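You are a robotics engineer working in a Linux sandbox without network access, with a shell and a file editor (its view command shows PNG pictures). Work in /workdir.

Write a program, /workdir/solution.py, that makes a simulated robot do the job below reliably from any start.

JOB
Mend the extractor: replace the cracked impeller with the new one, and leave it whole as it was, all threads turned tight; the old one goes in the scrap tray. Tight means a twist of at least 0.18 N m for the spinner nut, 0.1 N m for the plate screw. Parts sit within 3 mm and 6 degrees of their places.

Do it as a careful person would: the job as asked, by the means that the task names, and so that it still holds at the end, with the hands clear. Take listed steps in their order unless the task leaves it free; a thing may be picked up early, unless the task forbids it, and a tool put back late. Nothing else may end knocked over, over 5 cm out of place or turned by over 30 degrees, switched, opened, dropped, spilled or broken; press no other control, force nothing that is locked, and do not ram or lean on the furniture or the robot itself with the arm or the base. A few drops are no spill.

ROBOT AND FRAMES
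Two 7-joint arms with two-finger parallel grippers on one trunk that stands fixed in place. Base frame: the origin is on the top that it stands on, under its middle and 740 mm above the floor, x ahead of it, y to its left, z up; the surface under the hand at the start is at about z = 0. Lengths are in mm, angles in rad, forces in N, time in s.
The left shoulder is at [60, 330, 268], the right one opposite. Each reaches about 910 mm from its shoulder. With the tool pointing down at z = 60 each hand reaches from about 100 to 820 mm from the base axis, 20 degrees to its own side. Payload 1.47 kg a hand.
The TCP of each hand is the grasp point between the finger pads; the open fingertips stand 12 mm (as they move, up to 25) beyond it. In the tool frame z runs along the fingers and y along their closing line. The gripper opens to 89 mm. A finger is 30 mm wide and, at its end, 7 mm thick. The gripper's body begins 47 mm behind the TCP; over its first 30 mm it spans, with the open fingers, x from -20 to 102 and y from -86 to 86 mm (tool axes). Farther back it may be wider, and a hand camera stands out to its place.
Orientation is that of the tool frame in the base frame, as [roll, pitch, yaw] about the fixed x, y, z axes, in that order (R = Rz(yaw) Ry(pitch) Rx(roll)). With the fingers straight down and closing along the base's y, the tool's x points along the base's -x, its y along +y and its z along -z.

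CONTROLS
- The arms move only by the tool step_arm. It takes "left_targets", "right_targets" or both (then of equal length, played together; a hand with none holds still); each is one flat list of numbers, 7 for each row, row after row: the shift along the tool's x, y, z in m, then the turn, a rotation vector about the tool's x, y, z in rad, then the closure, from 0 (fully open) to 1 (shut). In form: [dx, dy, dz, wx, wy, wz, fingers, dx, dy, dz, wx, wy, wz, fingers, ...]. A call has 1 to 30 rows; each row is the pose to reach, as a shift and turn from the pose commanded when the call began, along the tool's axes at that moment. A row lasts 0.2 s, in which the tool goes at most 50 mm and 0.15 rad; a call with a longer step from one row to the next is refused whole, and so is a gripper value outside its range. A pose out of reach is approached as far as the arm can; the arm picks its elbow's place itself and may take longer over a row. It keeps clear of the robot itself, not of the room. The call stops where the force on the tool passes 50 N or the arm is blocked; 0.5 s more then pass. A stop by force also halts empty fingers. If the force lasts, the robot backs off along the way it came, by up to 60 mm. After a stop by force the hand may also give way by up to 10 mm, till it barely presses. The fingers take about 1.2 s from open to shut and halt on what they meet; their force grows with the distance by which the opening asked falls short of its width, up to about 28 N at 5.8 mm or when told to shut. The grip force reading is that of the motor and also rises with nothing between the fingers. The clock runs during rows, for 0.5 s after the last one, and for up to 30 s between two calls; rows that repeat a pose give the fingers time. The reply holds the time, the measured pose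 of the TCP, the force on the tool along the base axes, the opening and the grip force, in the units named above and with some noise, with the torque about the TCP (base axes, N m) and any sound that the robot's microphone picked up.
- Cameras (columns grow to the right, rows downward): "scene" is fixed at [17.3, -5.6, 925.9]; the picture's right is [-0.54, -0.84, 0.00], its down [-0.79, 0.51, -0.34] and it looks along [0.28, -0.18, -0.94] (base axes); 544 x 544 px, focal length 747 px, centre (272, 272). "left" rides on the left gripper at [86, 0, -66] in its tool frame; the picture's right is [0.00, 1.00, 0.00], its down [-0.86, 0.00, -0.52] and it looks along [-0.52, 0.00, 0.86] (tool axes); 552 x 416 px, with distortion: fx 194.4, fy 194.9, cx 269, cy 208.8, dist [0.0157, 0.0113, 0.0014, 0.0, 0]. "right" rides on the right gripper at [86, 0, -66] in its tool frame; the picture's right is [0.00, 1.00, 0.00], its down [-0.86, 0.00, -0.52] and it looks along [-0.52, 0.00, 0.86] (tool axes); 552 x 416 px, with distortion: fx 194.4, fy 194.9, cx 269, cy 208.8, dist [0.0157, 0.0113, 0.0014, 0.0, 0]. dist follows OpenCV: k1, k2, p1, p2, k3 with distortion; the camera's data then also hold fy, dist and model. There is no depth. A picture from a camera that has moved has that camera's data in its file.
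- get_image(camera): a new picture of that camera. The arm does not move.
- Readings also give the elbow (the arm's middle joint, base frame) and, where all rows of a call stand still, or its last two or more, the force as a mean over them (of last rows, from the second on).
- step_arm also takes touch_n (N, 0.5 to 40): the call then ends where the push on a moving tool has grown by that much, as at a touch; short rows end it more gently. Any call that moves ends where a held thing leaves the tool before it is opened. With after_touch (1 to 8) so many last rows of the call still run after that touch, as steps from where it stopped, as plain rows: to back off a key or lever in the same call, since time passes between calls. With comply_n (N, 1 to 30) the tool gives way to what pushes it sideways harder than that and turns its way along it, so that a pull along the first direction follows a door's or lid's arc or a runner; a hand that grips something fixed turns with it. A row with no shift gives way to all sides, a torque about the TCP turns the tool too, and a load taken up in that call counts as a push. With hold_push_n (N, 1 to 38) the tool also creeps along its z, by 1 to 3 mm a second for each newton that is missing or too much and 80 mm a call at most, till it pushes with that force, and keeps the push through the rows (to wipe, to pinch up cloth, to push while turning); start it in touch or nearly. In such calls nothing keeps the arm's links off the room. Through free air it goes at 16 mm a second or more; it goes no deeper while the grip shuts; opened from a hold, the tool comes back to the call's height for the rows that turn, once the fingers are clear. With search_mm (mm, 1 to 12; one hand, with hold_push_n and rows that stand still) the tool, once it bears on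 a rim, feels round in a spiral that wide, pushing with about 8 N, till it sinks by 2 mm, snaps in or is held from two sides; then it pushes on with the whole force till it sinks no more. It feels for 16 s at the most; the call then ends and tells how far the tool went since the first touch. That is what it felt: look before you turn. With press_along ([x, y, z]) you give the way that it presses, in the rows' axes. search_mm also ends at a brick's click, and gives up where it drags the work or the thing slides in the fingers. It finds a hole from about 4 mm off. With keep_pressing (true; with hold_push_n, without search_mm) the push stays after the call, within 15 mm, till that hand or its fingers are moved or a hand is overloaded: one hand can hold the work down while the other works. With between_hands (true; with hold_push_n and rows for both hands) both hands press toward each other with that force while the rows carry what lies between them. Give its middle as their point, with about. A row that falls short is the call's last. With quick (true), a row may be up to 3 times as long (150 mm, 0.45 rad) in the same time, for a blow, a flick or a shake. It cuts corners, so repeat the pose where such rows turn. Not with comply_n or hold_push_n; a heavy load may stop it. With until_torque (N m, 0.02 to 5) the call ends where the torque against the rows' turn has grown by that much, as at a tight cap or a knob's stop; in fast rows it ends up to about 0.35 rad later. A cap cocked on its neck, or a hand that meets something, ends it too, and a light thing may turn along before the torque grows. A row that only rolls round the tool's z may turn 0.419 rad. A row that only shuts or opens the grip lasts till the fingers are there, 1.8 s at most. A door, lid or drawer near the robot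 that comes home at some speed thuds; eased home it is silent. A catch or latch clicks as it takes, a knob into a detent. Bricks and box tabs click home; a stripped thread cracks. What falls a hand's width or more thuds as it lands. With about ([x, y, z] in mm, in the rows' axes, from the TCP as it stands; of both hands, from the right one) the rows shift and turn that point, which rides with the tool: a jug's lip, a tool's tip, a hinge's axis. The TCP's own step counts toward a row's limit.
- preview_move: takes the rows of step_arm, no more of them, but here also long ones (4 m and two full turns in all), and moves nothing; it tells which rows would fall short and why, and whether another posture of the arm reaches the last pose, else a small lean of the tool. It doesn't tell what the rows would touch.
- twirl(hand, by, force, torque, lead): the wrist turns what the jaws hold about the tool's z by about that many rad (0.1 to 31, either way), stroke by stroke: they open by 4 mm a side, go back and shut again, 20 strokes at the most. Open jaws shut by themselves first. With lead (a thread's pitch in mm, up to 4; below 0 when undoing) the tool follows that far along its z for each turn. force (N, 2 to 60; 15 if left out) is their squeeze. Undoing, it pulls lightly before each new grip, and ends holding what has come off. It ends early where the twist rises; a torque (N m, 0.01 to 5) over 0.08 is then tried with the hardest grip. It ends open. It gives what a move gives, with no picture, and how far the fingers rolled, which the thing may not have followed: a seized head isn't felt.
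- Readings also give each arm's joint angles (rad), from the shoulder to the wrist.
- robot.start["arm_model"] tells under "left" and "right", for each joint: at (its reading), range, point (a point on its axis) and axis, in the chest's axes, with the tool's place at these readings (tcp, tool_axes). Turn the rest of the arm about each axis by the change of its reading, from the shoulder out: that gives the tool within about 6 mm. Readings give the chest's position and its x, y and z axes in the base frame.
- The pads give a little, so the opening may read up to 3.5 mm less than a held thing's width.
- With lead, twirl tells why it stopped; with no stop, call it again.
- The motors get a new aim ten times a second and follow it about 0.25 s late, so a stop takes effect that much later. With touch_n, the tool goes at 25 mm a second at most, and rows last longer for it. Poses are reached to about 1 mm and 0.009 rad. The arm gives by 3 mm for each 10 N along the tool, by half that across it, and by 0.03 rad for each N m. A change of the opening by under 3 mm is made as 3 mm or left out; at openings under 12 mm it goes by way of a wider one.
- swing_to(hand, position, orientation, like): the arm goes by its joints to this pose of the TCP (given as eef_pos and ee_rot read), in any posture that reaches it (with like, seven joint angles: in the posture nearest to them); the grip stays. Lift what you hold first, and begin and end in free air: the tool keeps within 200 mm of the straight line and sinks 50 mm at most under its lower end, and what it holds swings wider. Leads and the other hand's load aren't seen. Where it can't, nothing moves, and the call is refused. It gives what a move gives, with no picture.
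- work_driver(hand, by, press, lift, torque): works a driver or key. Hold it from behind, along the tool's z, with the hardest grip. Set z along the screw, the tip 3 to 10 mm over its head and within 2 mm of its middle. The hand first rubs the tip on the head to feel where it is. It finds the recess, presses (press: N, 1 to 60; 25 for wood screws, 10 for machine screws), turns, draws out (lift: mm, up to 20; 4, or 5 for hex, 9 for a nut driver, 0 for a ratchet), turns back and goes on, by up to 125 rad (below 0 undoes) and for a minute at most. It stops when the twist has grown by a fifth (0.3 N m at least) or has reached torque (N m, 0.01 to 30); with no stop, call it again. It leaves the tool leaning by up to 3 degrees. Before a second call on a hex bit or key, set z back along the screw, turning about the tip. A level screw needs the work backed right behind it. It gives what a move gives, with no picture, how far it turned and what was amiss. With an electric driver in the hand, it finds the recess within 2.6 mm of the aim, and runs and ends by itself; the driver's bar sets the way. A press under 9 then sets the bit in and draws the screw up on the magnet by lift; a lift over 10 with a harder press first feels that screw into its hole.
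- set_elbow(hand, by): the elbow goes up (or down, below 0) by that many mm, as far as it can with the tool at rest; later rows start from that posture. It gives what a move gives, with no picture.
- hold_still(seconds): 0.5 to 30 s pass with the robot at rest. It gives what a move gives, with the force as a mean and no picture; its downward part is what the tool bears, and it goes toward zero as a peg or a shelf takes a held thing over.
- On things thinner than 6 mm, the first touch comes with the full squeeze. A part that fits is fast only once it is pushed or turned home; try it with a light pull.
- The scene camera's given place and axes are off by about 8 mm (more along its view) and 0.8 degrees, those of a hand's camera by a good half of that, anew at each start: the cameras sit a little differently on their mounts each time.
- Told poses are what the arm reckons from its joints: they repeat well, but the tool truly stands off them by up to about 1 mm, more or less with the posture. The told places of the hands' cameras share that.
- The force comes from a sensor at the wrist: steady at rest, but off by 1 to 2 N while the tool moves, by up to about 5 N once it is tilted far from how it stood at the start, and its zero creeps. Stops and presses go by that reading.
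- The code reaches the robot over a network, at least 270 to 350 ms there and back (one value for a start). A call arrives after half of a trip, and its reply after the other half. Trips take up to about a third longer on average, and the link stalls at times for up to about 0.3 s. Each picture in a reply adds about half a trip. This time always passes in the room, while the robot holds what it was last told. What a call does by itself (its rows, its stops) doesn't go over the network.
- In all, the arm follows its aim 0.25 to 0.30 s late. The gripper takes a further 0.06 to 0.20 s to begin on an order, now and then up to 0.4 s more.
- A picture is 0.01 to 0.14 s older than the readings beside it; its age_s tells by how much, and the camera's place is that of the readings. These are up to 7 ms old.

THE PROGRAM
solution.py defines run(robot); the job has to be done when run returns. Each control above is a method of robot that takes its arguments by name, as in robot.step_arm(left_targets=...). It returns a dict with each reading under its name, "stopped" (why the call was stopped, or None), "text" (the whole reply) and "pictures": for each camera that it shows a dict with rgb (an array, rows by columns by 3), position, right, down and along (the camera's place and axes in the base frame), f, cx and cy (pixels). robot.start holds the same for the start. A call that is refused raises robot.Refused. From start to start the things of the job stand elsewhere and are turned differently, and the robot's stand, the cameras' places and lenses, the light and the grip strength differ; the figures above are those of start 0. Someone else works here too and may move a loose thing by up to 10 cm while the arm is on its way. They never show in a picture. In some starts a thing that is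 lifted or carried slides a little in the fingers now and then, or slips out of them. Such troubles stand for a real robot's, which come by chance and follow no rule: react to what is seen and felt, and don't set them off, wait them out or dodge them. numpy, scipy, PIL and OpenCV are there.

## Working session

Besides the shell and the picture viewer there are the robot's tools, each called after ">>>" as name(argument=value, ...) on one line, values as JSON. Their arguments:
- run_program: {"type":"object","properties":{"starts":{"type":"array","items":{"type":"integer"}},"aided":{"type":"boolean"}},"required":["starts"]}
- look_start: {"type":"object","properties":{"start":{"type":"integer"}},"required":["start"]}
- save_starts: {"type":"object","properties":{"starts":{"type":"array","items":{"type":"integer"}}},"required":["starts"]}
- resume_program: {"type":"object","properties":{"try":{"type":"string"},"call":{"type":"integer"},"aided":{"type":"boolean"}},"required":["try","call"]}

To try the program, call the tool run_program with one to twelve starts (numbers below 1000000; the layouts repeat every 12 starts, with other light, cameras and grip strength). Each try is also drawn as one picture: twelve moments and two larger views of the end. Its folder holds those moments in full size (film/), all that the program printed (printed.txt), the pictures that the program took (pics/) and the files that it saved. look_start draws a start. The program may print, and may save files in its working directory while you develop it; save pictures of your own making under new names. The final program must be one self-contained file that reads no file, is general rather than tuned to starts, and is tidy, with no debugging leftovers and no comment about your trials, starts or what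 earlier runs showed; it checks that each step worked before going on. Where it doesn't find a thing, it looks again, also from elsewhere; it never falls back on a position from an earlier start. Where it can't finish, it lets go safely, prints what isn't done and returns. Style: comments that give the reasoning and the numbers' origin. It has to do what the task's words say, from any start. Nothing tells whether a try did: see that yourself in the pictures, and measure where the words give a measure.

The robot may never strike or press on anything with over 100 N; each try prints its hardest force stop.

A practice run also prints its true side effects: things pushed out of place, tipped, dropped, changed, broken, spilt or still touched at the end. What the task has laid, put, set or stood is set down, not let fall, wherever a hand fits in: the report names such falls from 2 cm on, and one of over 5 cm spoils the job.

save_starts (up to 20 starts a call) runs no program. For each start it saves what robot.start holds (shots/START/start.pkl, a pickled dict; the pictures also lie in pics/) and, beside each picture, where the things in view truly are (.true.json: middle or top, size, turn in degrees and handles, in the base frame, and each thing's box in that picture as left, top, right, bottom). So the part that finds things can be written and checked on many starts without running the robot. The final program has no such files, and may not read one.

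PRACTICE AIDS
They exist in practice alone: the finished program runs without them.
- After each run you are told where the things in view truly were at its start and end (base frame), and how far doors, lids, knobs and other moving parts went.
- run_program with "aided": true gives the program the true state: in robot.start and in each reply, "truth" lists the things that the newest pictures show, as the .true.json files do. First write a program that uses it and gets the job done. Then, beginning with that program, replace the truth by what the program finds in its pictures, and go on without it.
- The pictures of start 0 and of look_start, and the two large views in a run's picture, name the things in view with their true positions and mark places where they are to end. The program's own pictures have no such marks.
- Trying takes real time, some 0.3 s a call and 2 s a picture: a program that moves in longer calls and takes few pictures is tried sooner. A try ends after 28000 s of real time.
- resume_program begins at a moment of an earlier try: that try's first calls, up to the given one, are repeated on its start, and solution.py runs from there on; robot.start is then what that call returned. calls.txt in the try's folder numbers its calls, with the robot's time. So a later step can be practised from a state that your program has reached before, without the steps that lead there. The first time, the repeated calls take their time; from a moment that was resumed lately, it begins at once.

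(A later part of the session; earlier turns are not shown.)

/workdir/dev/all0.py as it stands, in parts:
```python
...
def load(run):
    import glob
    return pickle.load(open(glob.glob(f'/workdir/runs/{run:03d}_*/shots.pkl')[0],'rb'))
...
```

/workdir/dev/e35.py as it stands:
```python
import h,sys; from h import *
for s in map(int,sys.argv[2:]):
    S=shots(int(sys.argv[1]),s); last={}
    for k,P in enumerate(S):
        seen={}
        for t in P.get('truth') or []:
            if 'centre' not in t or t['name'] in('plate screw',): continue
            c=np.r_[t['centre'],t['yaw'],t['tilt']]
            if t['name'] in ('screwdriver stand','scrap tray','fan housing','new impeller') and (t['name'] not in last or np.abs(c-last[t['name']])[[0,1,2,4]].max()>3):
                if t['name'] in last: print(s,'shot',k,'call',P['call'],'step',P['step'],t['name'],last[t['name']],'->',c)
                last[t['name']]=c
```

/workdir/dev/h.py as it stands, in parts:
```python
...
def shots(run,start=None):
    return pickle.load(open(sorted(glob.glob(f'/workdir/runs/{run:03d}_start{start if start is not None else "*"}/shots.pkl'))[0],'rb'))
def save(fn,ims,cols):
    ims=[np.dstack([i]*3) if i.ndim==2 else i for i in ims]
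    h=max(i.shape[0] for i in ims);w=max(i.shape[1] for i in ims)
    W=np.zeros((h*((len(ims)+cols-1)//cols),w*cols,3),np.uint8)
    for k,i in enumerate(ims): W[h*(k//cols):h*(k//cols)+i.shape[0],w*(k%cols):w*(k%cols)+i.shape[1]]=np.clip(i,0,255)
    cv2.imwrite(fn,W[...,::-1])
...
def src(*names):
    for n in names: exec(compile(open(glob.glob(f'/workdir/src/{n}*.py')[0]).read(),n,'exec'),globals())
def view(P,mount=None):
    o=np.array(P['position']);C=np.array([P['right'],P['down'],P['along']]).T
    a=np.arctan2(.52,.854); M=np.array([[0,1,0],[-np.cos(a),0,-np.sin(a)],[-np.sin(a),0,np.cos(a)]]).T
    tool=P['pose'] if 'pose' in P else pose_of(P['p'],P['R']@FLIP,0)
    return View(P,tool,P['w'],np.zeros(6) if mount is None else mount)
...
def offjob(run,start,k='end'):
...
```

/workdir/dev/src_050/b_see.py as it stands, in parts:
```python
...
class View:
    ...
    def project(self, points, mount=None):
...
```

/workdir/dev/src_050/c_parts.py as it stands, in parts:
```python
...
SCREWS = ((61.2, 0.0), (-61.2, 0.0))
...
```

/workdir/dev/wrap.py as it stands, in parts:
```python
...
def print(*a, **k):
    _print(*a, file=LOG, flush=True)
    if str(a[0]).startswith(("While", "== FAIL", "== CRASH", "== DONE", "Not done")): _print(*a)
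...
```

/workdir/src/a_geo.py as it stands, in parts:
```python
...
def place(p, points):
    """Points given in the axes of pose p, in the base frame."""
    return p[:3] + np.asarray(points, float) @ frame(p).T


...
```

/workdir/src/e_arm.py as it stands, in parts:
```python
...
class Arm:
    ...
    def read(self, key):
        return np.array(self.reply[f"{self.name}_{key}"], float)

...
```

```bash
cd /workdir; for s in 186 185; do echo "--- $s"; awk '/^== STEP 4/{f=1} f' runs/052_start$s/log.txt | grep -vE "unreachable|search|fit\[" | cut -c1-175 | sed -n '12,70p'; done; echo; awk '/^== STEP 4/{f=1} f' runs/052_start189/log.txt | grep -vE "unreachable|search|fit\[" | cut -c1-150 | sed -n '1,30p'
```

```text
--- 186
  #261 t537 r lift n5  (355.2 -500.2 98.8 y-29.8 l0.2,-0.2) F[ 0.2  0.1 -1.6] Mz-0.01 w82.1 J-11/3/153  
  #263 t543 r travel n22  (173.8 -45.9 96.5 y8.6 l0.2,0.0) F[ 0.  -0.1 -1.1] Mz-0.01 w82.1 J-28/53/158  
      screws [([126.0, -10.0, 75.0], [66.0, 84.0], 0), ([224.0, -83.0, 75.0], [66.0, 84.0], 0)]
  #265 t545 r align n3  (175.8 -45.9 84.0 y8.5 l0.2,0.0) F[ 0.3  0.3 -1.3] Mz0.00 w82.1 J-25/55/158  
  #266 t546 r lower n4 t3 (175.8 -45.7 73.1 y8.6 l-0.2,0.4) F[ 0.4  0.2 -1. ] Mz-0.02 w82.1 J-23/57/159 row 4 (right hand): the force on the tool changed by as much as  
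  #267 t548 r grip n1  (175.8 -45.8 73.1 y8.6 l-0.2,0.4) F[0.1 0.  0. ] Mz-0.01 w88.8 J-23/57/159  
  #268 t549 r release n5  (175.4 -45.7 139.8 y8.5 l-0.3,0.3) F[ 0.4  0.4 -0.1] Mz-0.02 w88.8 J-35/47/154  
      screws [([124.0, -10.0, 58.0], [47.0, 70.0], 39), ([225.0, -82.0, 57.0], [48.0, 66.0], 0)]
X [35]  seated     [(62, 1, 57, 48.0, 0), (-62, -1, 58, 47.0, 39)] [([52.0, 67.0], 0)] ['1.4/0.75', '3.6/0.81']
      screws [([124.0, -10.0, 58.0], [47.0, 70.0], 39), ([225.0, -82.0, 57.0], [48.0, 66.0], 0)]
X [36]  before 1   [(62, 1, 57, 48.0, 0), (-62, -1, 58, 47.0, 39)] [([52.0, 67.0], 0)] ['1.2/0.69', '3.6/0.81']
  #272 t554 r travel n14  (309.0 -330.1 470.3 y25.8 l-0.1,0.2) F[ 0.2  0.3 -0.2] Mz-0.01 w88.8 J-36/-7/107  
  #274 t558 l travel n15  (125.9 -9.0 140.8 y-36.4 l0.2,-0.0) F[-0.2  0.4  0.1] Mz0.01 w34.0 J-50/69/145  
      screws [([124.0, -10.0, 58.0], [47.0, 70.0], 39), ([225.0, -82.0, 57.0], [48.0, 66.0], 0)]
  #276 t561 l align n5  (127.7 -12.2 96.1 y-36.4 l0.2,-0.0) F[-0.3  0.1  0.2] Mz0.00 w34.0 J-47/78/147  
  #277 t563 l right_screw n8 t3 (127.3 -12.4 80.9 y-36.4 l0.2,-0.0) F[-0.5  0.4  0.8] Mz0.01 w34.0 J-46/82/147 row 8 (left hand): the force on the tool changed by as much as w
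  #278 t564 l right_screw n1  (127.5 -12.6 82.2 y-36.4 l0.1,0.0) F[-0.2  0.   0.2] Mz0.00 w34.0 J-46/81/147  
  #279 t566 l grip n1  (127.3 -12.9 82.5 y-36.4 l0.3,0.1) F[-1.3 -0.6  1. ] Mz0.02 w11.1 J-46/81/147  
  #280 t568 l right_screw n6  (127.9 -12.6 82.8 y-36.4 l0.2,-0.0) F[-0.5  0.1  0.9] Mz0.00 w11.1 J-46/81/147  
  #281 t569 l grip n1  (128.3 -11.5 82.4 y-36.4 l0.2,-0.0) F[-0.1  0.1  0.1] Mz0.01 w22.6 J-46/81/147  
  #282 t571 l right_screw n3  (127.9 -11.7 95.8 y-36.4 l0.1,0.0) F[-0.2  0.3 -0.1] Mz0.00 w22.6 J-47/78/147  
  #283 t574 l align n15  (125.3 -10.3 96.2 y-126.3 l-0.0,0.0) F[ 0.   0.2 -0.1] Mz0.01 w22.6 J-29/71/150  
  #284 t576 l right_screw n8 t3 (125.6 -10.7 87.3 y-126.3 l-0.0,0.0) F[-0.2  0.5  0.9] Mz0.01 w22.6 J-27/73/150 row 6 (left hand): the force on the tool changed by as much as 
  #285 t577 l right_screw n1  (125.8 -10.5 88.6 y-126.3 l-0.0,0.0) F[-0.3  0.2  0. ] Mz0.01 w22.6 J-27/73/150  
  #286 t580 l grip n1  (125.6 -12.9 92.6 y-126.3 l-0.0,0.3) F[-1.3 -1.1  7.2] Mz0.01 w0.0 J-28/72/150  
  #287 t582 l right_screw n6  (125.3 -12.4 92.4 y-126.3 l0.1,0.2) F[-2.6 -0.3  8.7] Mz0.00 w0.0 J-27/72/150  
  #288 t584 l grip n1  (125.1 -12.1 92.5 y-126.3 l0.1,0.2) F[-0.4  0.1  0.1] Mz0.01 w22.9 J-27/72/150  
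  #289 t585 l right_screw n2  (125.8 -10.0 95.5 y-126.3 l0.1,0.2) F[-0.2  0.   0. ] Mz0.00 w22.9 J-28/71/150  
  #290 t586 l right_screw n3  (125.6 -9.8 140.9 y-126.5 l-0.2,-0.2) F[-0.3  0.1 -0.1] Mz0.01 w22.9 J-34/61/147  
      screws [([127.0, -11.0, 58.0], [47.0, 69.0], 34), ([228.0, -84.0, 57.0], [48.0, 66.0], 0)]
X [38]  after 1 felt 56.1 [(65, 1, 57, 48.0, 0), (-60, 0, 58, 47.0, 34)] [([52.0, 67.0], 0)] ['2.4/0.69', '4.4/1.00']
      screws [([127.0, -11.0, 58.0], [47.0, 69.0], 34), ([228.0, -84.0, 57.0], [48.0, 66.0], 0)]
X [39]  before 1   [(65, 1, 57, 48.0, 0), (-60, 0, 58, 47.0, 34)] [([52.0, 67.0], 0)] ['2.4/0.69', '4.5/1.00']
  #294 t591 l travel n14  (125.4 -10.7 140.7 y-36.5 l-0.0,-0.2) F[0.  0.2 0. ] Mz0.01 w34.0 J-52/70/144  
      screws [([127.0, -11.0, 58.0], [47.0, 69.0], 34), ([228.0, -84.0, 57.0], [48.0, 66.0], 0)]
  #296 t593 l align n5  (131.6 -13.4 95.5 y-36.5 l0.0,-0.3) F[-0.3  0.4  0. ] Mz0.02 w34.0 J-49/79/146  
  #297 t596 l right_screw n8 t3 (131.3 -13.1 81.0 y-36.5 l-0.0,-0.2) F[-0.3  0.5  1. ] Mz0.00 w34.0 J-49/82/147 row 8 (left hand): the force on the tool changed by as much as 
  #298 t597 l right_screw n1  (131.2 -13.3 83.0 y-36.5 l-0.0,-0.2) F[0.  0.2 0.3] Mz0.00 w34.0 J-49/82/147  
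  #299 t599 l grip n1  (131.1 -13.4 83.0 y-36.5 l-0.0,-0.2) F[-0.4  0.   0.2] Mz0.01 w10.7 J-49/82/147  
  #300 t601 l right_screw n6  (131.1 -13.5 83.0 y-36.5 l-0.0,-0.2) F[-0.4  0.   0.2] Mz0.01 w10.7 J-49/82/147  
  #301 t602 l grip n1  (131.1 -13.3 81.7 y-36.5 l-0.0,-0.2) F[-0.2  0.2 -0.1] Mz0.01 w22.6 J-49/82/147  
  #302 t604 l right_screw n3  (131.6 -13.7 96.4 y-36.5 l-0.0,-0.2) F[-0.3  0.2 -0.1] Mz0.00 w22.6 J-49/79/146  
  #303 t607 l align n15  (129.7 -11.8 96.7 y-126.2 l0.1,0.1) F[-0.3  0.3 -0.1] Mz0.01 w22.6 J-30/73/149  
  #304 t609 l right_screw n8 t3 (129.6 -12.3 87.5 y-126.2 l0.2,0.1) F[-0.1  0.2  0.4] Mz0.01 w22.6 J-30/76/149 row 6 (left hand): the force on the tool changed by as much as w
  #305 t610 l right_screw n1  (129.4 -11.7 89.0 y-126.2 l0.1,0.1) F[ 0.   0.4 -0.2] Mz0.01 w22.6 J-30/75/149  
  #306 t612 l grip n1  (129.5 -12.3 90.4 y-126.2 l0.1,0.1) F[-0.8  1.   4.1] Mz0.01 w0.0 J-30/75/149  
  #307 t613 l right_screw n6  (129.3 -11.9 91.7 y-126.2 l0.1,0.1) F[-0.1  0.4 -0.2] Mz0.00 w0.0 J-30/75/149 row 4 (left hand): the held thing left the tool; the commanded p 
While xseat: left hand: stopped in row 4 (left hand): the held thing left the tool; the commanded pose is now the measured one.
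== FAILED xseat
--- 185
  #243 t502 r centre_ n7  (395.7 -518.1 24.3 y-57.6 l0.0,-0.2) F[ 0.4 -0.1 -1. ] Mz0.00 w82.0 J15/54/145  
  #244 t505 r lift n10 t7 (395.7 -518.1 48.5 y-57.6 l-0.1,-0.2) F[ 0.3 -0.4 -0.5] Mz-0.01 w82.0 J10/63/145  
  #245 t507 r lift n5  (396.2 -517.3 98.3 y-57.6 l-0.1,-0.3) F[ 0.1 -0.3 -1.2] Mz-0.01 w82.0 J-10/71/144  
  #247 t514 r travel n26  (213.3 -49.8 96.0 y24.8 l-0.1,0.2) F[-0.1 -0.3 -1.3] Mz-0.01 w82.0 J-42/71/153  
      screws [([236.0, 8.0, 75.0], [66.0, 84.0], 0), ([193.0, -107.0, 75.0], [66.0, 84.0], 0)]
  #249 t516 r align n3  (214.0 -49.3 83.9 y24.8 l-0.1,0.2) F[ 0.  -0.2 -0.9] Mz0.00 w82.0 J-41/74/154  
  #250 t517 r align n3  (213.5 -49.4 84.4 y25.3 l-0.1,0.2) F[ 0.  -0.2 -1. ] Mz-0.01 w82.0 J-41/74/154  
  #251 t519 r lower n4 t3 (213.6 -49.4 72.7 y25.3 l-0.1,0.2) F[ 0.4 -0.7 -0.6] Mz-0.02 w82.0 J-39/77/154 row 4 (right hand): the force on the tool changed by as much as  
  #252 t520 r grip n1  (213.5 -49.4 72.6 y25.2 l-0.1,0.2) F[ 0.2 -0.4 -0.1] Mz0.00 w88.8 J-39/77/154  
  #253 t522 r release n5  (213.7 -49.8 138.3 y25.3 l-0.1,0.2) F[-0.1 -0.4 -0.2] Mz0.00 w88.8 J-46/62/151  
      screws [([237.0, 10.0, 58.0], [47.0, 70.0], 39), ([193.0, -107.0, 57.0], [48.0, 66.0], 0)]
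X [32]  seated     [(60, 0, 57, 48.0, 0), (-65, 2, 58, 47.0, 39)] [([52.0, 67.0], 0)] ['1.6/1.00', '0.0/0.00']
      screws [([237.0, 10.0, 58.0], [47.0, 70.0], 39), ([193.0, -107.0, 57.0], [48.0, 66.0], 0)]
X [33]  before 1   [(60, 0, 57, 48.0, 0), (-65, 2, 58, 47.0, 39)] [([52.0, 67.0], 0)] ['1.6/1.00', '0.0/0.00']
  #257 t527 r travel n14  (310.1 -329.9 470.1 y25.8 l-0.1,-0.1) F[ 0.1 -0.2  0. ] Mz0.00 w88.8 J-36/6/107  
  #259 t531 l travel n14  (232.7 7.4 140.7 y-110.2 l-0.1,0.0) F[-0.3 -0.4  0.3] Mz-0.01 w33.9 J-14/28/145  
      screws [([237.0, 10.0, 58.0], [47.0, 70.0], 39), ([193.0, -107.0, 57.0], [48.0, 66.0], 0)]
  #261 t534 l align n5  (232.5 5.6 96.2 y-110.2 l-0.0,0.1) F[ 0.  -0.5  0.2] Mz0.00 w33.9 J-7/29/148  
  #262 t535 l align n3  (234.3 6.4 95.8 y-109.7 l-0.0,0.1) F[-0.1 -0.3  0.4] Mz0.00 w33.9 J-7/29/148  
  #263 t536 l align n3  (233.5 5.7 96.5 y-110.2 l-0.1,0.0) F[-0.1 -0.4  0.5] Mz0.01 w33.9 J-7/29/148  
  #264 t539 l right_screw n8 t3 (233.6 6.2 80.8 y-110.2 l-0.0,0.0) F[-0.3 -0.8  0.7] Mz0.01 w34.4 J-4/30/149 row 8 (left hand): the force on the tool changed by as much as w 
  #265 t540 l right_screw n1  (233.5 6.2 81.8 y-110.2 l-0.0,0.0) F[-0.3 -0.3  0.3] Mz0.01 w33.9 J-4/30/149  
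  #266 t542 l grip n1  (233.8 6.0 83.1 y-110.2 l-0.2,0.1) F[ 2.4 -0.1  2.5] Mz0.01 w10.9 J-5/30/149  
  #267 t544 l right_screw n6  (233.5 6.0 83.3 y-110.2 l-0.1,0.0) F[ 0.3 -0.1  1.9] Mz-0.01 w10.9 J-5/30/149  
  #268 t545 l grip n1  (233.6 6.1 82.0 y-110.2 l-0.1,0.0) F[-0.3 -0.4  0.4] Mz0.00 w23.2 J-4/30/149  
  #269 t547 l right_screw n3  (233.6 5.8 96.3 y-110.2 l-0.0,0.1) F[-0.1 -0.3  0.4] Mz-0.01 w23.2 J-7/29/148  
  #270 t550 l align n15  (234.0 8.5 96.4 y-19.6 l0.0,0.1) F[-0.3 -0.3  0.6] Mz0.01 w23.2 J-8/37/148  
  #271 t552 l align n3  (234.5 9.6 95.9 y-20.1 l0.0,0.1) F[-0.3 -0.3  0.5] Mz0.00 w23.2 J-8/37/148  
  #272 t553 l align n3  (235.2 7.9 96.1 y-20.1 l0.0,0.1) F[-0.3 -0.3  0.5] Mz-0.01 w23.2 J-8/37/148  
  #273 t555 l right_screw n8 t3 (235.0 7.9 87.2 y-20.1 l0.0,0.0) F[-0.4 -0.2  1. ] Mz0.02 w23.2 J-6/38/148 row 6 (left hand): the force on the tool changed by as much as w 
  #274 t556 l right_screw n1  (235.1 7.8 88.4 y-20.2 l0.0,0.1) F[-0.2 -0.3  0.5] Mz0.00 w23.2 J-6/37/148  
  #275 t559 l grip n1  (235.4 7.1 91.4 y-19.7 l0.1,0.0) F[-0.1 -0.3  1.4] Mz0.00 w0.0 J-7/37/148 row 1 (left hand): the held thing left the tool; the commanded p 
While xseat: left hand: stopped in row 1 (left hand): the held thing left the tool; the commanded pose is now the measured one.
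== FAILED xseat

== STEP 4 xseat at call 299 cpu 27
  #301 t606 l travel n23  (173.9 113.0 140.1 y-52.5 l0.1,-0.0) F[0.3 0.4 0.3] Mz0.00 w88.7 J-48/35/165  
      screws [([86.0, 552.0, 9.0], [0.0, 18.0], 0), ([194.0, 608.0, 9.0], [0.0, 18.0], 0)]
  #304 t612 l travel n23  (139.9 580.3 86.7 y72.4 l0.1,0.1) F[0.  0.4 0.6] Mz0.01 w88.7 J-27/-10/168  
      screws [([86.0, 552.0, 9.0], [0.0, 18.0], 0), ([194.0, 608.0, 9.0], [0.0, 18.0], 0)]
  #306 t614 l align n3  (140.8 579.8 85.8 y72.4 l0.1,0.1) F[0.  0.4 0.4] Mz0.01 w88.7 J-27/-10/168  
  #307 t618 l fetch n14 t5 (140.1 580.5 20.3 y72.5 l0.1,0.1) F[0.1 0.3 0.5] Mz-0.01 w88.7 J-9/-12/170  
  #308 t620 l grip n1  (140.0 580.5 20.6 y72.5 l0.1,0.1) F[-0.4 -0.1  2.1] Mz-0.06 w82.2 J-10/-12/170  
  #311 t640 l centre_screws n86  (140.9 580.2 20.5 y72.5 l0.1,0.1) F[-0.1  0.6  0.2] Mz-0.02 w82.2 J-10/-12/170  
  #312 t642 l centre_ n7  (135.3 582.7 24.2 y72.5 l0.1,0.1) F[ 0.4  0.3 -0.6] Mz-0.01 w82.2 J-11/-13/170  
  #313 t645 l lift n10 t7 (135.5 582.4 48.3 y72.4 l0.1,0.1) F[ 0.1  0.2 -0.9] Mz-0.01 w82.2 J-17/-12/170  
  #314 t647 l lift n5  (135.3 581.9 98.6 y72.4 l0.1,0.1) F[ 0.1  0.1 -0.9] Mz-0.01 w82.2 J-30/-10/167  
  #317 t656 l travel n32  (172.3 112.9 97.9 y-52.6 l-0.3,0.0) F[ 0.2  0.2 -0.9] Mz0.01 w82.2 J-41/39/169  
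      screws [([180.0, 173.0, 76.0], [67.0, 85.0], 0), ([164.0, 52.0, 76.0], [67.0, 85.0], 0)]
  #319 t658 l align n3  (172.7 113.8 84.9 y-52.5 l0.0,-0.4) F[ 0.   0.3 -0.6] Mz0.00 w82.2 J-38/40/170  
  #320 t659 l align n3  (174.2 113.5 85.5 y-52.0 l0.0,-0.4) F[ 0.   0.4 -0.8] Mz0.01 w82.2 J-38/40/169  
  #321 t661 l lower n5 t3 (174.0 113.7 73.1 y-52.0 l0.0,-0.4) F[ 0.2  0.3 -0.6] Mz-0.01 w82.2 J-35/41/170 row 5 (left hand): the force on the tool cha
  #322 t663 l grip n1  (174.0 113.6 72.9 y-52.1 l0.0,-0.4) F[0.1 0.4 0.4] Mz0.00 w88.7 J-35/41/170  
  #323 t665 l release n5  (173.3 113.1 138.8 y-52.1 l0.0,-0.2) F[0.2 0.2 0.4] Mz0.00 w88.7 J-48/34/165  
      screws [([182.0, 175.0, 57.0], [48.0, 66.0], 0), ([166.0, 54.0, 57.0], [48.0, 66.0], 0)]
X [44]  seated     [(60, 0, 57, 48.0, 0), (-62, 0, 57, 48.0, 0)] [([52.0, 67.0], 0)] ['1.0/1.00', '1.7/1.00']
  #326 t668 l travel n8  (165.3 52.4 140.1 y-97.3 l-0.0,-0.1) F[0.3 0.6 0.3] Mz-0.01 w30.4 J-31/32/157  
      screws [([182.0, 175.0, 57.0], [48.0, 66.0], 0), ([166.0, 54.0, 57.0], [48.0, 66.0], 0)]
  #328 t670 l align n5  (166.6 55.3 95.8 y-97.3 l-0.0,-0.1) F[0.1 0.4 0.4] Mz0.01 w30.4 J-24/35/161  
  #329 t672 l upset n4 t3 (166.6 55.1 86.3 y-97.3 l0.1,-0.1) F[-0.1  0.5  0.2] Mz-0.01 w30.4 J-22/35/161  
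  #330 t674 l grip n1  (166.7 54.9 87.4 y-97.3 l-0.0,-0.1) F[0.1 0.5 0.4] Mz-0.01 w10.5 J-23/35/161  
  #331 t675 l upset n3  (167.0 54.9 91.7 y-97.3 l-0.0,-0.1) F[0.1 0.2 0. ] Mz-0.01 w10.5 J-24/35/161  
  #332 t678 l upset n10  (153.5 49.6 89.2 y-97.2 l-20.7,-9.2) F[ 0.6 -0.6 -1.1] Mz0.07 w10.5 J-27/62/158  
  #333 t679 l grip n1  (153.5 49.8 89.1 y-97.4 l-20.8,-9.2) F[ 1.  -0.5 -0.8] Mz0.07 w20.1 J-27/62/158  
  #334 t681 l upset n5  (152.9 49.0 138.9 y-97.3 l-20.8,-9.2) F[ 0.4 -1.1 -1.3] Mz0.06 w20.5 J-34/53/155  
```

```bash
cd /workdir; cat > dev/e94.py <<'E'
exec(open('dev/h.py').read()); src('a','b','c')
ims=[]
for s,ks in ((186,(35,37,38,40)),(185,(32,34)),(189,(48,49))):
    S=shots(52,s)
    for k in ks:
        P=S[k]; v=view(P,P['mount']); tr=[t for t in P['truth'] if t['name']=='plate screw']
        t=max(tr,key=lambda t:t['tilt']); c=v.project(np.array(t['centre'])+[0,0,3])
        ims.append(cv2.resize(cv2.getRectSubPix(P['rgb'],(64,64),(float(c[0]),float(c[1]))),None,fx=6,fy=6,interpolation=cv2.INTER_CUBIC))
save('v1.png',ims,4)
E
python3 dev/e94.py
```

```text
(no output)
```

View /workdir/v1.png

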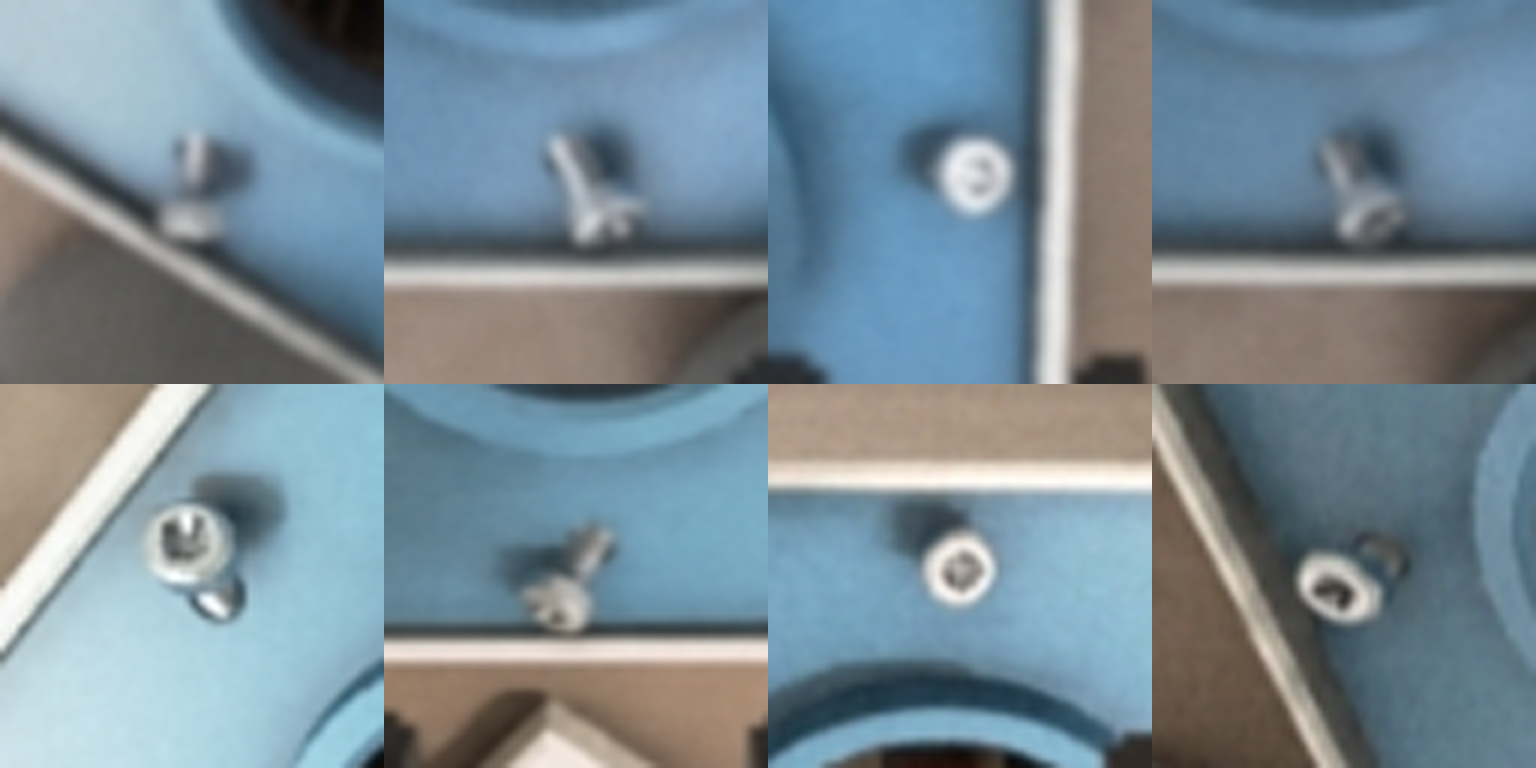

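```bash
cd /workdir; cat dev/e92.py; python3 - <<'E'
import pickle,glob
S=pickle.load(open('/workdir/runs/052_start186/shots.pkl','rb'))
for t in S[35]['truth']: print(t)
E
```

```text
exec(open('dev/e86.py').read().split("if __name__")[0])
import re
for run,ss in ((49,range(168,180)),(50,(185,186,187,188,189,191))):
  for s in ss:
    S=shots(run,s)
    for P in [P for P in S if P['load']=='plate' and 'bring_square' in P['who']]:
        p,sh,off,yaw,hs=measure(P)
        print(run,s,P['call'],'z %.1f lean %s sh %.2f'%(p[2],np.degrees(p[4:]).round(1),sh),'near %.1f'%hs[0][0],hs[0][1],'far %.1f'%hs[1][0],hs[1][1])
{'name': 'fan housing', 'centre': [186.0, -32.0, 31.0], 'size': [160.0, 194.0, 62.0], 'yaw': -36.0, 'tilt': 0, 'foot_top_z': [0.0, 62.0]}
{'name': 'new impeller', 'centre': [210.0, 236.0, 17.0], 'size': [88.0, 88.0, 34.0], 'yaw': -102.0, 'tilt': 0, 'foot_top_z': [0.0, 34.0]}
{'name': 'inlet plate', 'centre': [176.0, -46.0, 59.0], 'size': [151.0, 151.0, 15.0], 'yaw': -36.0, 'tilt': 0, 'foot_top_z': [52.0, 67.0]}
{'name': 'spinner nut', 'centre': [176.0, -46.0, 52.0], 'size': [28.0, 28.0, 20.0], 'yaw': -36.0, 'tilt': 0, 'foot_top_z': [42.0, 62.0]}
{'name': 'plate screw', 'centre': [124.0, -10.0, 58.0], 'size': [11.0, 11.0, 18.0], 'yaw': 53.0, 'tilt': 39, 'foot_top_z': [47.0, 70.0]}
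{'name': 'plate screw', 'centre': [225.0, -82.0, 57.0], 'size': [11.0, 11.0, 18.0], 'yaw': 110.0, 'tilt': 0, 'foot_top_z': [48.0, 66.0]}
{'name': 'fan grille', 'centre': [360.0, 200.0, 16.0], 'size': [160.0, 160.0, 32.0], 'yaw': -91.0, 'tilt': 0, 'foot_top_z': [0.0, 32.0]}
{'name': 'cracked impeller', 'centre': [176.0, -46.0, 29.0], 'size': [88.0, 88.0, 34.0], 'yaw': -36.0, 'tilt': 0, 'foot_top_z': [12.0, 46.0]}
{'name': 'scrap tray', 'top': [270.0, -271.0, 4.0], 'size': [144.0, 124.0], 'yaw': -83.0}
{'name': 'scrap tray', 'centre': [270.0, -271.0, 15.0], 'size': [150.0, 130.0, 30.0], 'yaw': -83.0, 'tilt': 0, 'foot_top_z': [0.0, 30.0]}
{'name': 'fan leaflet', 'centre': [495.0, -136.0, 133.0], 'size': [420.0, 193.0, 265.0], 'yaw': -89.0, 'tilt': 0, 'foot_top_z': [0.0, 265.0]}
{'name': 'cross screwdriver', 'centre': [198.0, -422.0, 114.0], 'size': [204.0, 34.0, 31.0], 'yaw': -82.0, 'tilt': 87, 'foot_top_z': [12.0, 217.0], 'handles': [[198.0, -419.0, 171.0]]}
{'name': 'screwdriver stand', 'centre': [170.0, -449.0, 43.0], 'size': [110.0, 95.0, 85.0], 'yaw': -93.0, 'tilt': 0, 'foot_top_z': [0.0, 85.0]}
```

```bash
cd /workdir; cat dev/e86.py | head -40; sed -i 's/^for run,ss in .*/for run,ss in ((49,range(168,180)),(50,(185,186,187,188,189,191)),(51,(160,186,189,188)),(52,(186,189,188,185))):/' dev/e92.py; python3 dev/e92.py
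```

```text
exec(open('dev/h.py').read()); src('a','b','c')
plate=Part("plate", 75.5, 15, QUARTER, [Edge(square(75, 4, 20), "blue", foot=square(75, 0, 20))])
rim=Part("rim",80,60,QUARTER,[Edge(square(80,0,20),"white")])
def measure(P):
    v=view(P,P['mount']); held=P['held']; g=compose(P['pose'],held)
    p,sh=fit([v],plate,g,np.array([5,5,5,0.03,0.02,0.02]),5)
    eye=(v.camera()[0]-p[:3])@frame(p); res=[]
    for ax in (0,1):
        sg=np.sign(eye[ax]); n=np.zeros(3); n[ax]=sg; t=np.zeros(3); t[1-ax]=1
        s=np.linspace(-45,55,30)*np.sign(eye[1-ax]); o=[]
        for half,z,ch in((75,4,'blue'),(80,60-p[2],'white')):
            pts=n*half+s[:,None]*t+[0,0,z]; e=Edge((pts,np.tile(n,(30,1))),ch)
            f,ac,vis,ok=v.trace(e,place(p,pts),e.normals@frame(p).T,4)
            if ok.sum()<10: o.append((np.nan,np.nan)); continue
            w=onplane(v,f[ok],p,2,z); o.append(np.polyfit(w[:,1-ax],w[:,ax]*sg-half,1))
        d=np.subtract(o[0],o[1]); res+= [d[1]*sg, d[0]*sg*(1 if ax else -1)*61]
    hs=[]
    for sc in SCREWS:
        h0=compose(p,pose((61*np.sign(sc[0]),0),4,0)); q,a=fit([v],SCREW_HEAD,h0,np.array([3,3,0,0,0,0]),5)
        hs.append((np.linalg.norm(h0[:3]-v.camera()[0]),a,((q-h0)[:3]@frame(p))[:2]))
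    hs.sort(key=lambda h:h[0]); S=np.sign(eye[:2])
    return p,sh,np.array([res[0],res[2]])*S,(res[1],res[3]),[(a,o*S) for d,a,o in hs]
if __name__=='__main__':
  for s in range(157,168):
    S=shots(48,s)
    for P in [P for P in S if P['load']=='plate' and P['step']==8 and 'dip_plate' in P['who']][:2]:
        p,sh,off,yaw,hs=measure(P)
        print(s,'z %.1f (%.1f) lean %s sh %.2f'%(p[2],compose(P['pose'],P['held'])[2],np.degrees(p[4:]).round(1),sh),'plate-rim',off,'yaw',np.array(yaw),'near %.1f'%hs[0][0],hs[0][1],'far %.1f'%hs[1][0],hs[1][1])
49 168 249 z -0.7 lean [ 0.1 -0. ] sh 0.93 near 0.0 [0. 0.] far 0.0 [0. 0.]
49 168 253 z -0.7 lean [ 0. -0.] sh 0.94 near 0.0 [0. 0.] far 0.0 [0. 0.]
49 168 258 z 77.5 lean [-0.1  0.1] sh 0.90 near 0.8 [-0.15 -0.99] far 0.0 [0. 0.]
49 168 354 z -0.8 lean [ 0. -0.] sh 0.94 near 0.4 [1.01 0.37] far 0.0 [0. 0.]
49 168 358 z -0.9 lean [ 0. -0.] sh 0.94 near 0.3 [-1.46 -1.04] far 0.0 [0. 0.]
49 168 363 z 76.3 lean [-0.   0.1] sh 0.92 near 0.8 [ 0.3  -0.15] far 0.0 [0. 0.]
49 169 246 z -1.4 lean [ 0.2 -0.1] sh 0.92 near 0.5 [0.21 0.57] far 0.0 [0. 0.]
49 169 250 z -1.3 lean [ 0.2 -0.1] sh 0.92 near 0.4 [0.1  0.29] far 0.0 [0. 0.]
49 169 255 z 75.1 lean [-0.  -0.1] sh 0.93 near 0.5 [-0.14 -0.21] far 0.7 [-2.92 -1.71]
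49 171 359 z -2.2 lean [-0.2 -0. ] sh 0.92 near 0.0 [-0.  0.] far 0.5 [0.46 0.79]
49 171 363 z -2.1 lean [-0.1  0. ] sh 0.90 near 0.0 [-0.  0.] far 0.0 [-0.  0.]
49 171 368 z 74.5 lean [-0.2  0.5] sh 0.86 near 0.8 [-0.42 -2.13] far 0.8 [-2.4  -0.37]
49 172 283 z -1.7 lean [0.3 0.3] sh 0.88 near 0.0 [-0. -0.] far 0.0 [-0. -0.]
49 172 287 z -1.6 lean [0.4 0.3] sh 0.88 near 0.0 [-0. -0.] far 0.0 [-0. -0.]
49 172 293 z 77.3 lean [ 0.1 -0.4] sh 0.92 near 0.8 [ 0.44 -0.83] far 0.8 [-0.4  -1.31]
49 173 238 z -0.5 lean [-0.2 -0.1] sh 0.95 near 0.0 [-0.  0.] far 0.5 [1.36 0.33]
49 173 242 z -0.6 lean [-0.1 -0.1] sh 0.94 near 0.0 [-0.  0.] far 0.6 [2.07 0.2 ]
49 173 247 z 77.4 lean [-0.1 -0.1] sh 0.95 near 0.8 [-0.46 -0.6 ] far 0.8 [-2.65 -1.22]
49 174 241 z -1.2 lean [-0.1 -0.5] sh 0.90 near 0.0 [0. 0.] far 0.0 [0. 0.]
49 174 245 z -0.9 lean [-0.2 -0.5] sh 0.92 near 0.0 [0. 0.] far 0.6 [1.61 1.33]
49 174 250 z 76.2 lean [ 0.3 -0.8] sh 0.92 near 0.7 [ 0.6  -0.02] far 1.0 [-1.21 -0.67]
49 174 336 z -1.3 lean [-0.  -0.5] sh 0.92 near 0.3 [1.28 0.44] far 0.7 [1.39 0.94]
49 174 340 z -1.1 lean [-0.  -0.4] sh 0.92 near 0.0 [0. 0.] far 0.0 [0. 0.]
49 174 345 z 75.7 lean [ 0.4 -0.2] sh 0.92 near 0.4 [ 1.43 -1.13] far 0.9 [-2.88 -1.38]
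49 175 289 z -1.2 lean [0.2 0. ] sh 0.92 near 0.0 [0. 0.] far 0.0 [0. 0.]
49 175 293 z -1.2 lean [0.2 0. ] sh 0.94 near 0.0 [0. 0.] far 0.6 [0.5  0.66]
49 175 298 z 76.1 lean [0.4 0.2] sh 0.93 near 0.8 [0.2  0.27] far 1.0 [-2.3  -1.26]
49 176 271 z -0.8 lean [0.1 0. ] sh 0.93 near 0.0 [-0.  0.] far 0.0 [-0.  0.]
49 176 275 z -0.9 lean [ 0.1 -0. ] sh 0.90 near 0.0 [-0.  0.] far 0.5 [-0.9   0.24]
49 176 280 z 76.4 lean [-0.1 -0.1] sh 0.93 near 0.6 [-0.26 -0.4 ] far 0.7 [-0.97 -1.63]
49 177 238 z -1.7 lean [ 0. -0.] sh 0.92 near 0.4 [-1.39 -0.86] far 0.0 [0. 0.]
49 177 242 z -1.7 lean [ 0. -0.] sh 0.92 near 0.0 [0. 0.] far 0.5 [-0.66  1.14]
49 177 248 z 76.8 lean [-0.1  0.3] sh 0.93 near 0.6 [0.2  0.54] far 0.9 [-1.96 -0.74]
49 177 282 z -1.7 lean [0. 0.] sh 0.90 near 0.0 [0. 0.] far 0.9 [-0.3   2.34]
49 177 286 z -1.6 lean [ 0.  -0.1] sh 0.92 near 0.0 [0. 0.] far 0.0 [0. 0.]
49 177 292 z 76.2 lean [0.  0.1] sh 0.93 near 0.6 [-0.01  0.33] far 0.8 [-1.5  -0.73]
49 178 310 z -1.5 lean [0.  0.3] sh 0.94 near 0.0 [-0.  0.] far 0.0 [-0.  0.]
49 178 314 z -1.5 lean [0.  0.2] sh 0.93 near 0.4 [ 0.24 -0.83] far 0.0 [-0.  0.]
49 178 319 z 76.3 lean [-0.3  0. ] sh 0.92 near 0.8 [ 0.41 -0.92] far 0.0 [-0.  0.]
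49 179 316 z -1.1 lean [0.1 0. ] sh 0.92 near 0.0 [0. 0.] far 0.0 [0. 0.]
49 179 320 z -1.0 lean [0.1 0.1] sh 0.92 near 0.0 [0. 0.] far 0.0 [0. 0.]
49 179 325 z 76.8 lean [-0.2  0.2] sh 0.92 near 0.5 [-0.12  0.06] far 0.0 [0. 0.]
49 179 410 z -1.1 lean [0.1 0.1] sh 0.92 near 0.0 [0. 0.] far 0.0 [0. 0.]
49 179 414 z -0.5 lean [-0.1  0.2] sh 0.92 near 0.0 [0. 0.] far 0.0 [0. 0.]
49 179 419 z 77.3 lean [0.1 0.5] sh 0.92 near 0.7 [-0.21  0.39] far 0.0 [0. 0.]
50 185 455 z 75.3 lean [-0.3  0.2] sh 0.93 near 0.8 [-0.08 -1.6 ] far 1.0 [-1.45 -1.47]
50 186 484 z 77.0 lean [ 0.2 -0.6] sh 0.93 near 0.6 [-0.07  0.71] far 0.7 [-2.02 -0.69]
50 187 476 z 74.7 lean [-0.1  0.2] sh 0.94 near 0.6 [-0.06  0.05] far 0.8 [-1.67 -1.18]
50 188 458 z 77.0 lean [-0.1 -0.2] sh 0.94 near 0.8 [-0.51 -0.12] far 0.7 [-0.63 -0.89]
50 189 454 z 76.5 lean [-0.2  0.2] sh 0.93 near 0.8 [ 0.38 -0.23] far 0.0 [0. 0.]
50 191 492 z 77.6 lean [ 0.2 -0. ] sh 0.94 near 0.7 [-0.07 -0.07] far 0.9 [-2.27 -0.58]
51 160 263 z 76.6 lean [ 0.2 -0. ] sh 0.92 near 0.8 [ 1.31 -0.5 ] far 0.0 [-0. -0.]
51 186 247 z 76.0 lean [-0.4 -0.1] sh 0.93 near 0.8 [-0.03  0.78] far 0.8 [-0.75 -0.41]
51 189 249 z 76.6 lean [-0.1  0.4] sh 0.94 near 0.7 [-0.59 -1.01] far 0.0 [0. 0.]
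51 188 251 z 77.7 lean [-0.1 -0.1] sh 0.94 near 0.8 [ 0.87 -0.5 ] far 0.6 [ 0.08 -0.91]
52 186 264 z 75.2 lean [-0.2 -0.4] sh 0.93 near 0.6 [1.02 0.3 ] far 1.0 [-1.15  0.37]
52 189 318 z 76.4 lean [-0.4  0.2] sh 0.93 near 0.7 [ 0.78 -0.96] far 0.0 [0. 0.]
52 188 253 z 75.3 lean [ 0.1 -0.2] sh 0.94 near 0.8 [ 1.12 -0.84] far 0.6 [ 0.22 -1.6 ]
52 185 248 z 74.8 lean [-0.3  0.3] sh 0.87 near 0.8 [ 0.6  -0.27] far 1.0 [-1.09 -1.11]
```

```bash
cd /workdir; cat > dev/e94.py <<'E'
exec(open('dev/h.py').read()); src('a','b','c','d','e','f','g')
ims=[]
for run,s in ((50,187),(48,161),(48,162)):
    S=shots(run,s); job=offjob(run,s,9); H=job.housing.pose
    Ps=[P for P in S if P['step']==9 and 'gauge_driver' in P['who'] and np.hypot(*(P['pose']-H)[:2])<100]
    for P in (Ps[0],Ps[-1]):
        v=view(P,P['mount'])
        for sc in SCREWS:
            c=v.project(place(H,(*sc,60)))
            ims.append(cv2.resize(cv2.getRectSubPix(P['rgb'],(48,48),(float(c[0]),float(c[1]))),None,fx=7,fy=7,interpolation=cv2.INTER_CUBIC))
save('v1.png',ims,4)
E
python3 dev/e94.py; grep -E "^While|^== " runs/048_start161/log.txt runs/048_start162/log.txt runs/050_start187/log.txt | tail -60 | cut -c1-170 | grep -v "STEP [0-7] "; python3 dev/e35.py 50 187 2>&1 | tail -5
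```

```text
runs/048_start161/log.txt:While putting in the new impeller: no hand can reach the new impeller.
runs/048_start161/log.txt:== STEP 8 putting on the plate at call 470 cpu 28
runs/048_start161/log.txt:== STEP 9 tightening the plate screws at call 494 cpu 28
runs/048_start161/log.txt:While tightening the plate screws: the driver's tip and the screw are not where they should be.
runs/048_start161/log.txt:While tightening the plate screws: the driver's tip and the screw are not where they should be.
runs/048_start161/log.txt:While tightening the plate screws: the driver's tip and the screw are not where they should be.
runs/048_start161/log.txt:While tightening the plate screws: the driver's tip and the screw are not where they should be.
runs/048_start161/log.txt:While tightening the plate screws: the driver's tip and the screw are not where they should be.
runs/048_start161/log.txt:While tightening the plate screws: the driver's tip and the screw are not where they should be.
runs/048_start161/log.txt:== FAILED tightening the plate screws
runs/048_start162/log.txt:== STEP 8 putting on the plate at call 427 cpu 27
runs/048_start162/log.txt:== STEP 9 tightening the plate screws at call 452 cpu 28
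runs/048_start162/log.txt:While tightening the plate screws: the driver's tip and the screw are not where they should be.
runs/048_start162/log.txt:While tightening the plate screws: the driver's tip and the screw are not where they should be.
runs/048_start162/log.txt:While tightening the plate screws: the driver's tip and the screw are not where they should be.
runs/048_start162/log.txt:While tightening the plate screws: the driver's tip and the screw are not where they should be.
runs/048_start162/log.txt:While tightening the plate screws: the driver's tip and the screw are not where they should be.
runs/048_start162/log.txt:While tightening the plate screws: the driver's tip and the screw are not where they should be.
runs/048_start162/log.txt:== FAILED tightening the plate screws
runs/050_start187/log.txt:== STEP 8 putting on the plate at call 458 cpu 34
runs/050_start187/log.txt:== STEP 9 tightening the plate screws at call 482 cpu 34
runs/050_start187/log.txt:While tightening the plate screws: the driver's tip and the screw are not where they should be.
runs/050_start187/log.txt:While tightening the plate screws: the driver's tip and the screw are not where they should be.
runs/050_start187/log.txt:While tightening the plate screws: the driver's tip and the screw are not where they should be.
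runs/050_start187/log.txt:While tightening the plate screws: the driver's tip and the screw are not where they should be.
runs/050_start187/log.txt:While tightening the plate screws: the driver's tip and the screw are not where they should be.
runs/050_start187/log.txt:While tightening the plate screws: the driver's tip and the screw are not where they should be.
runs/050_start187/log.txt:== FAILED tightening the plate screws
```

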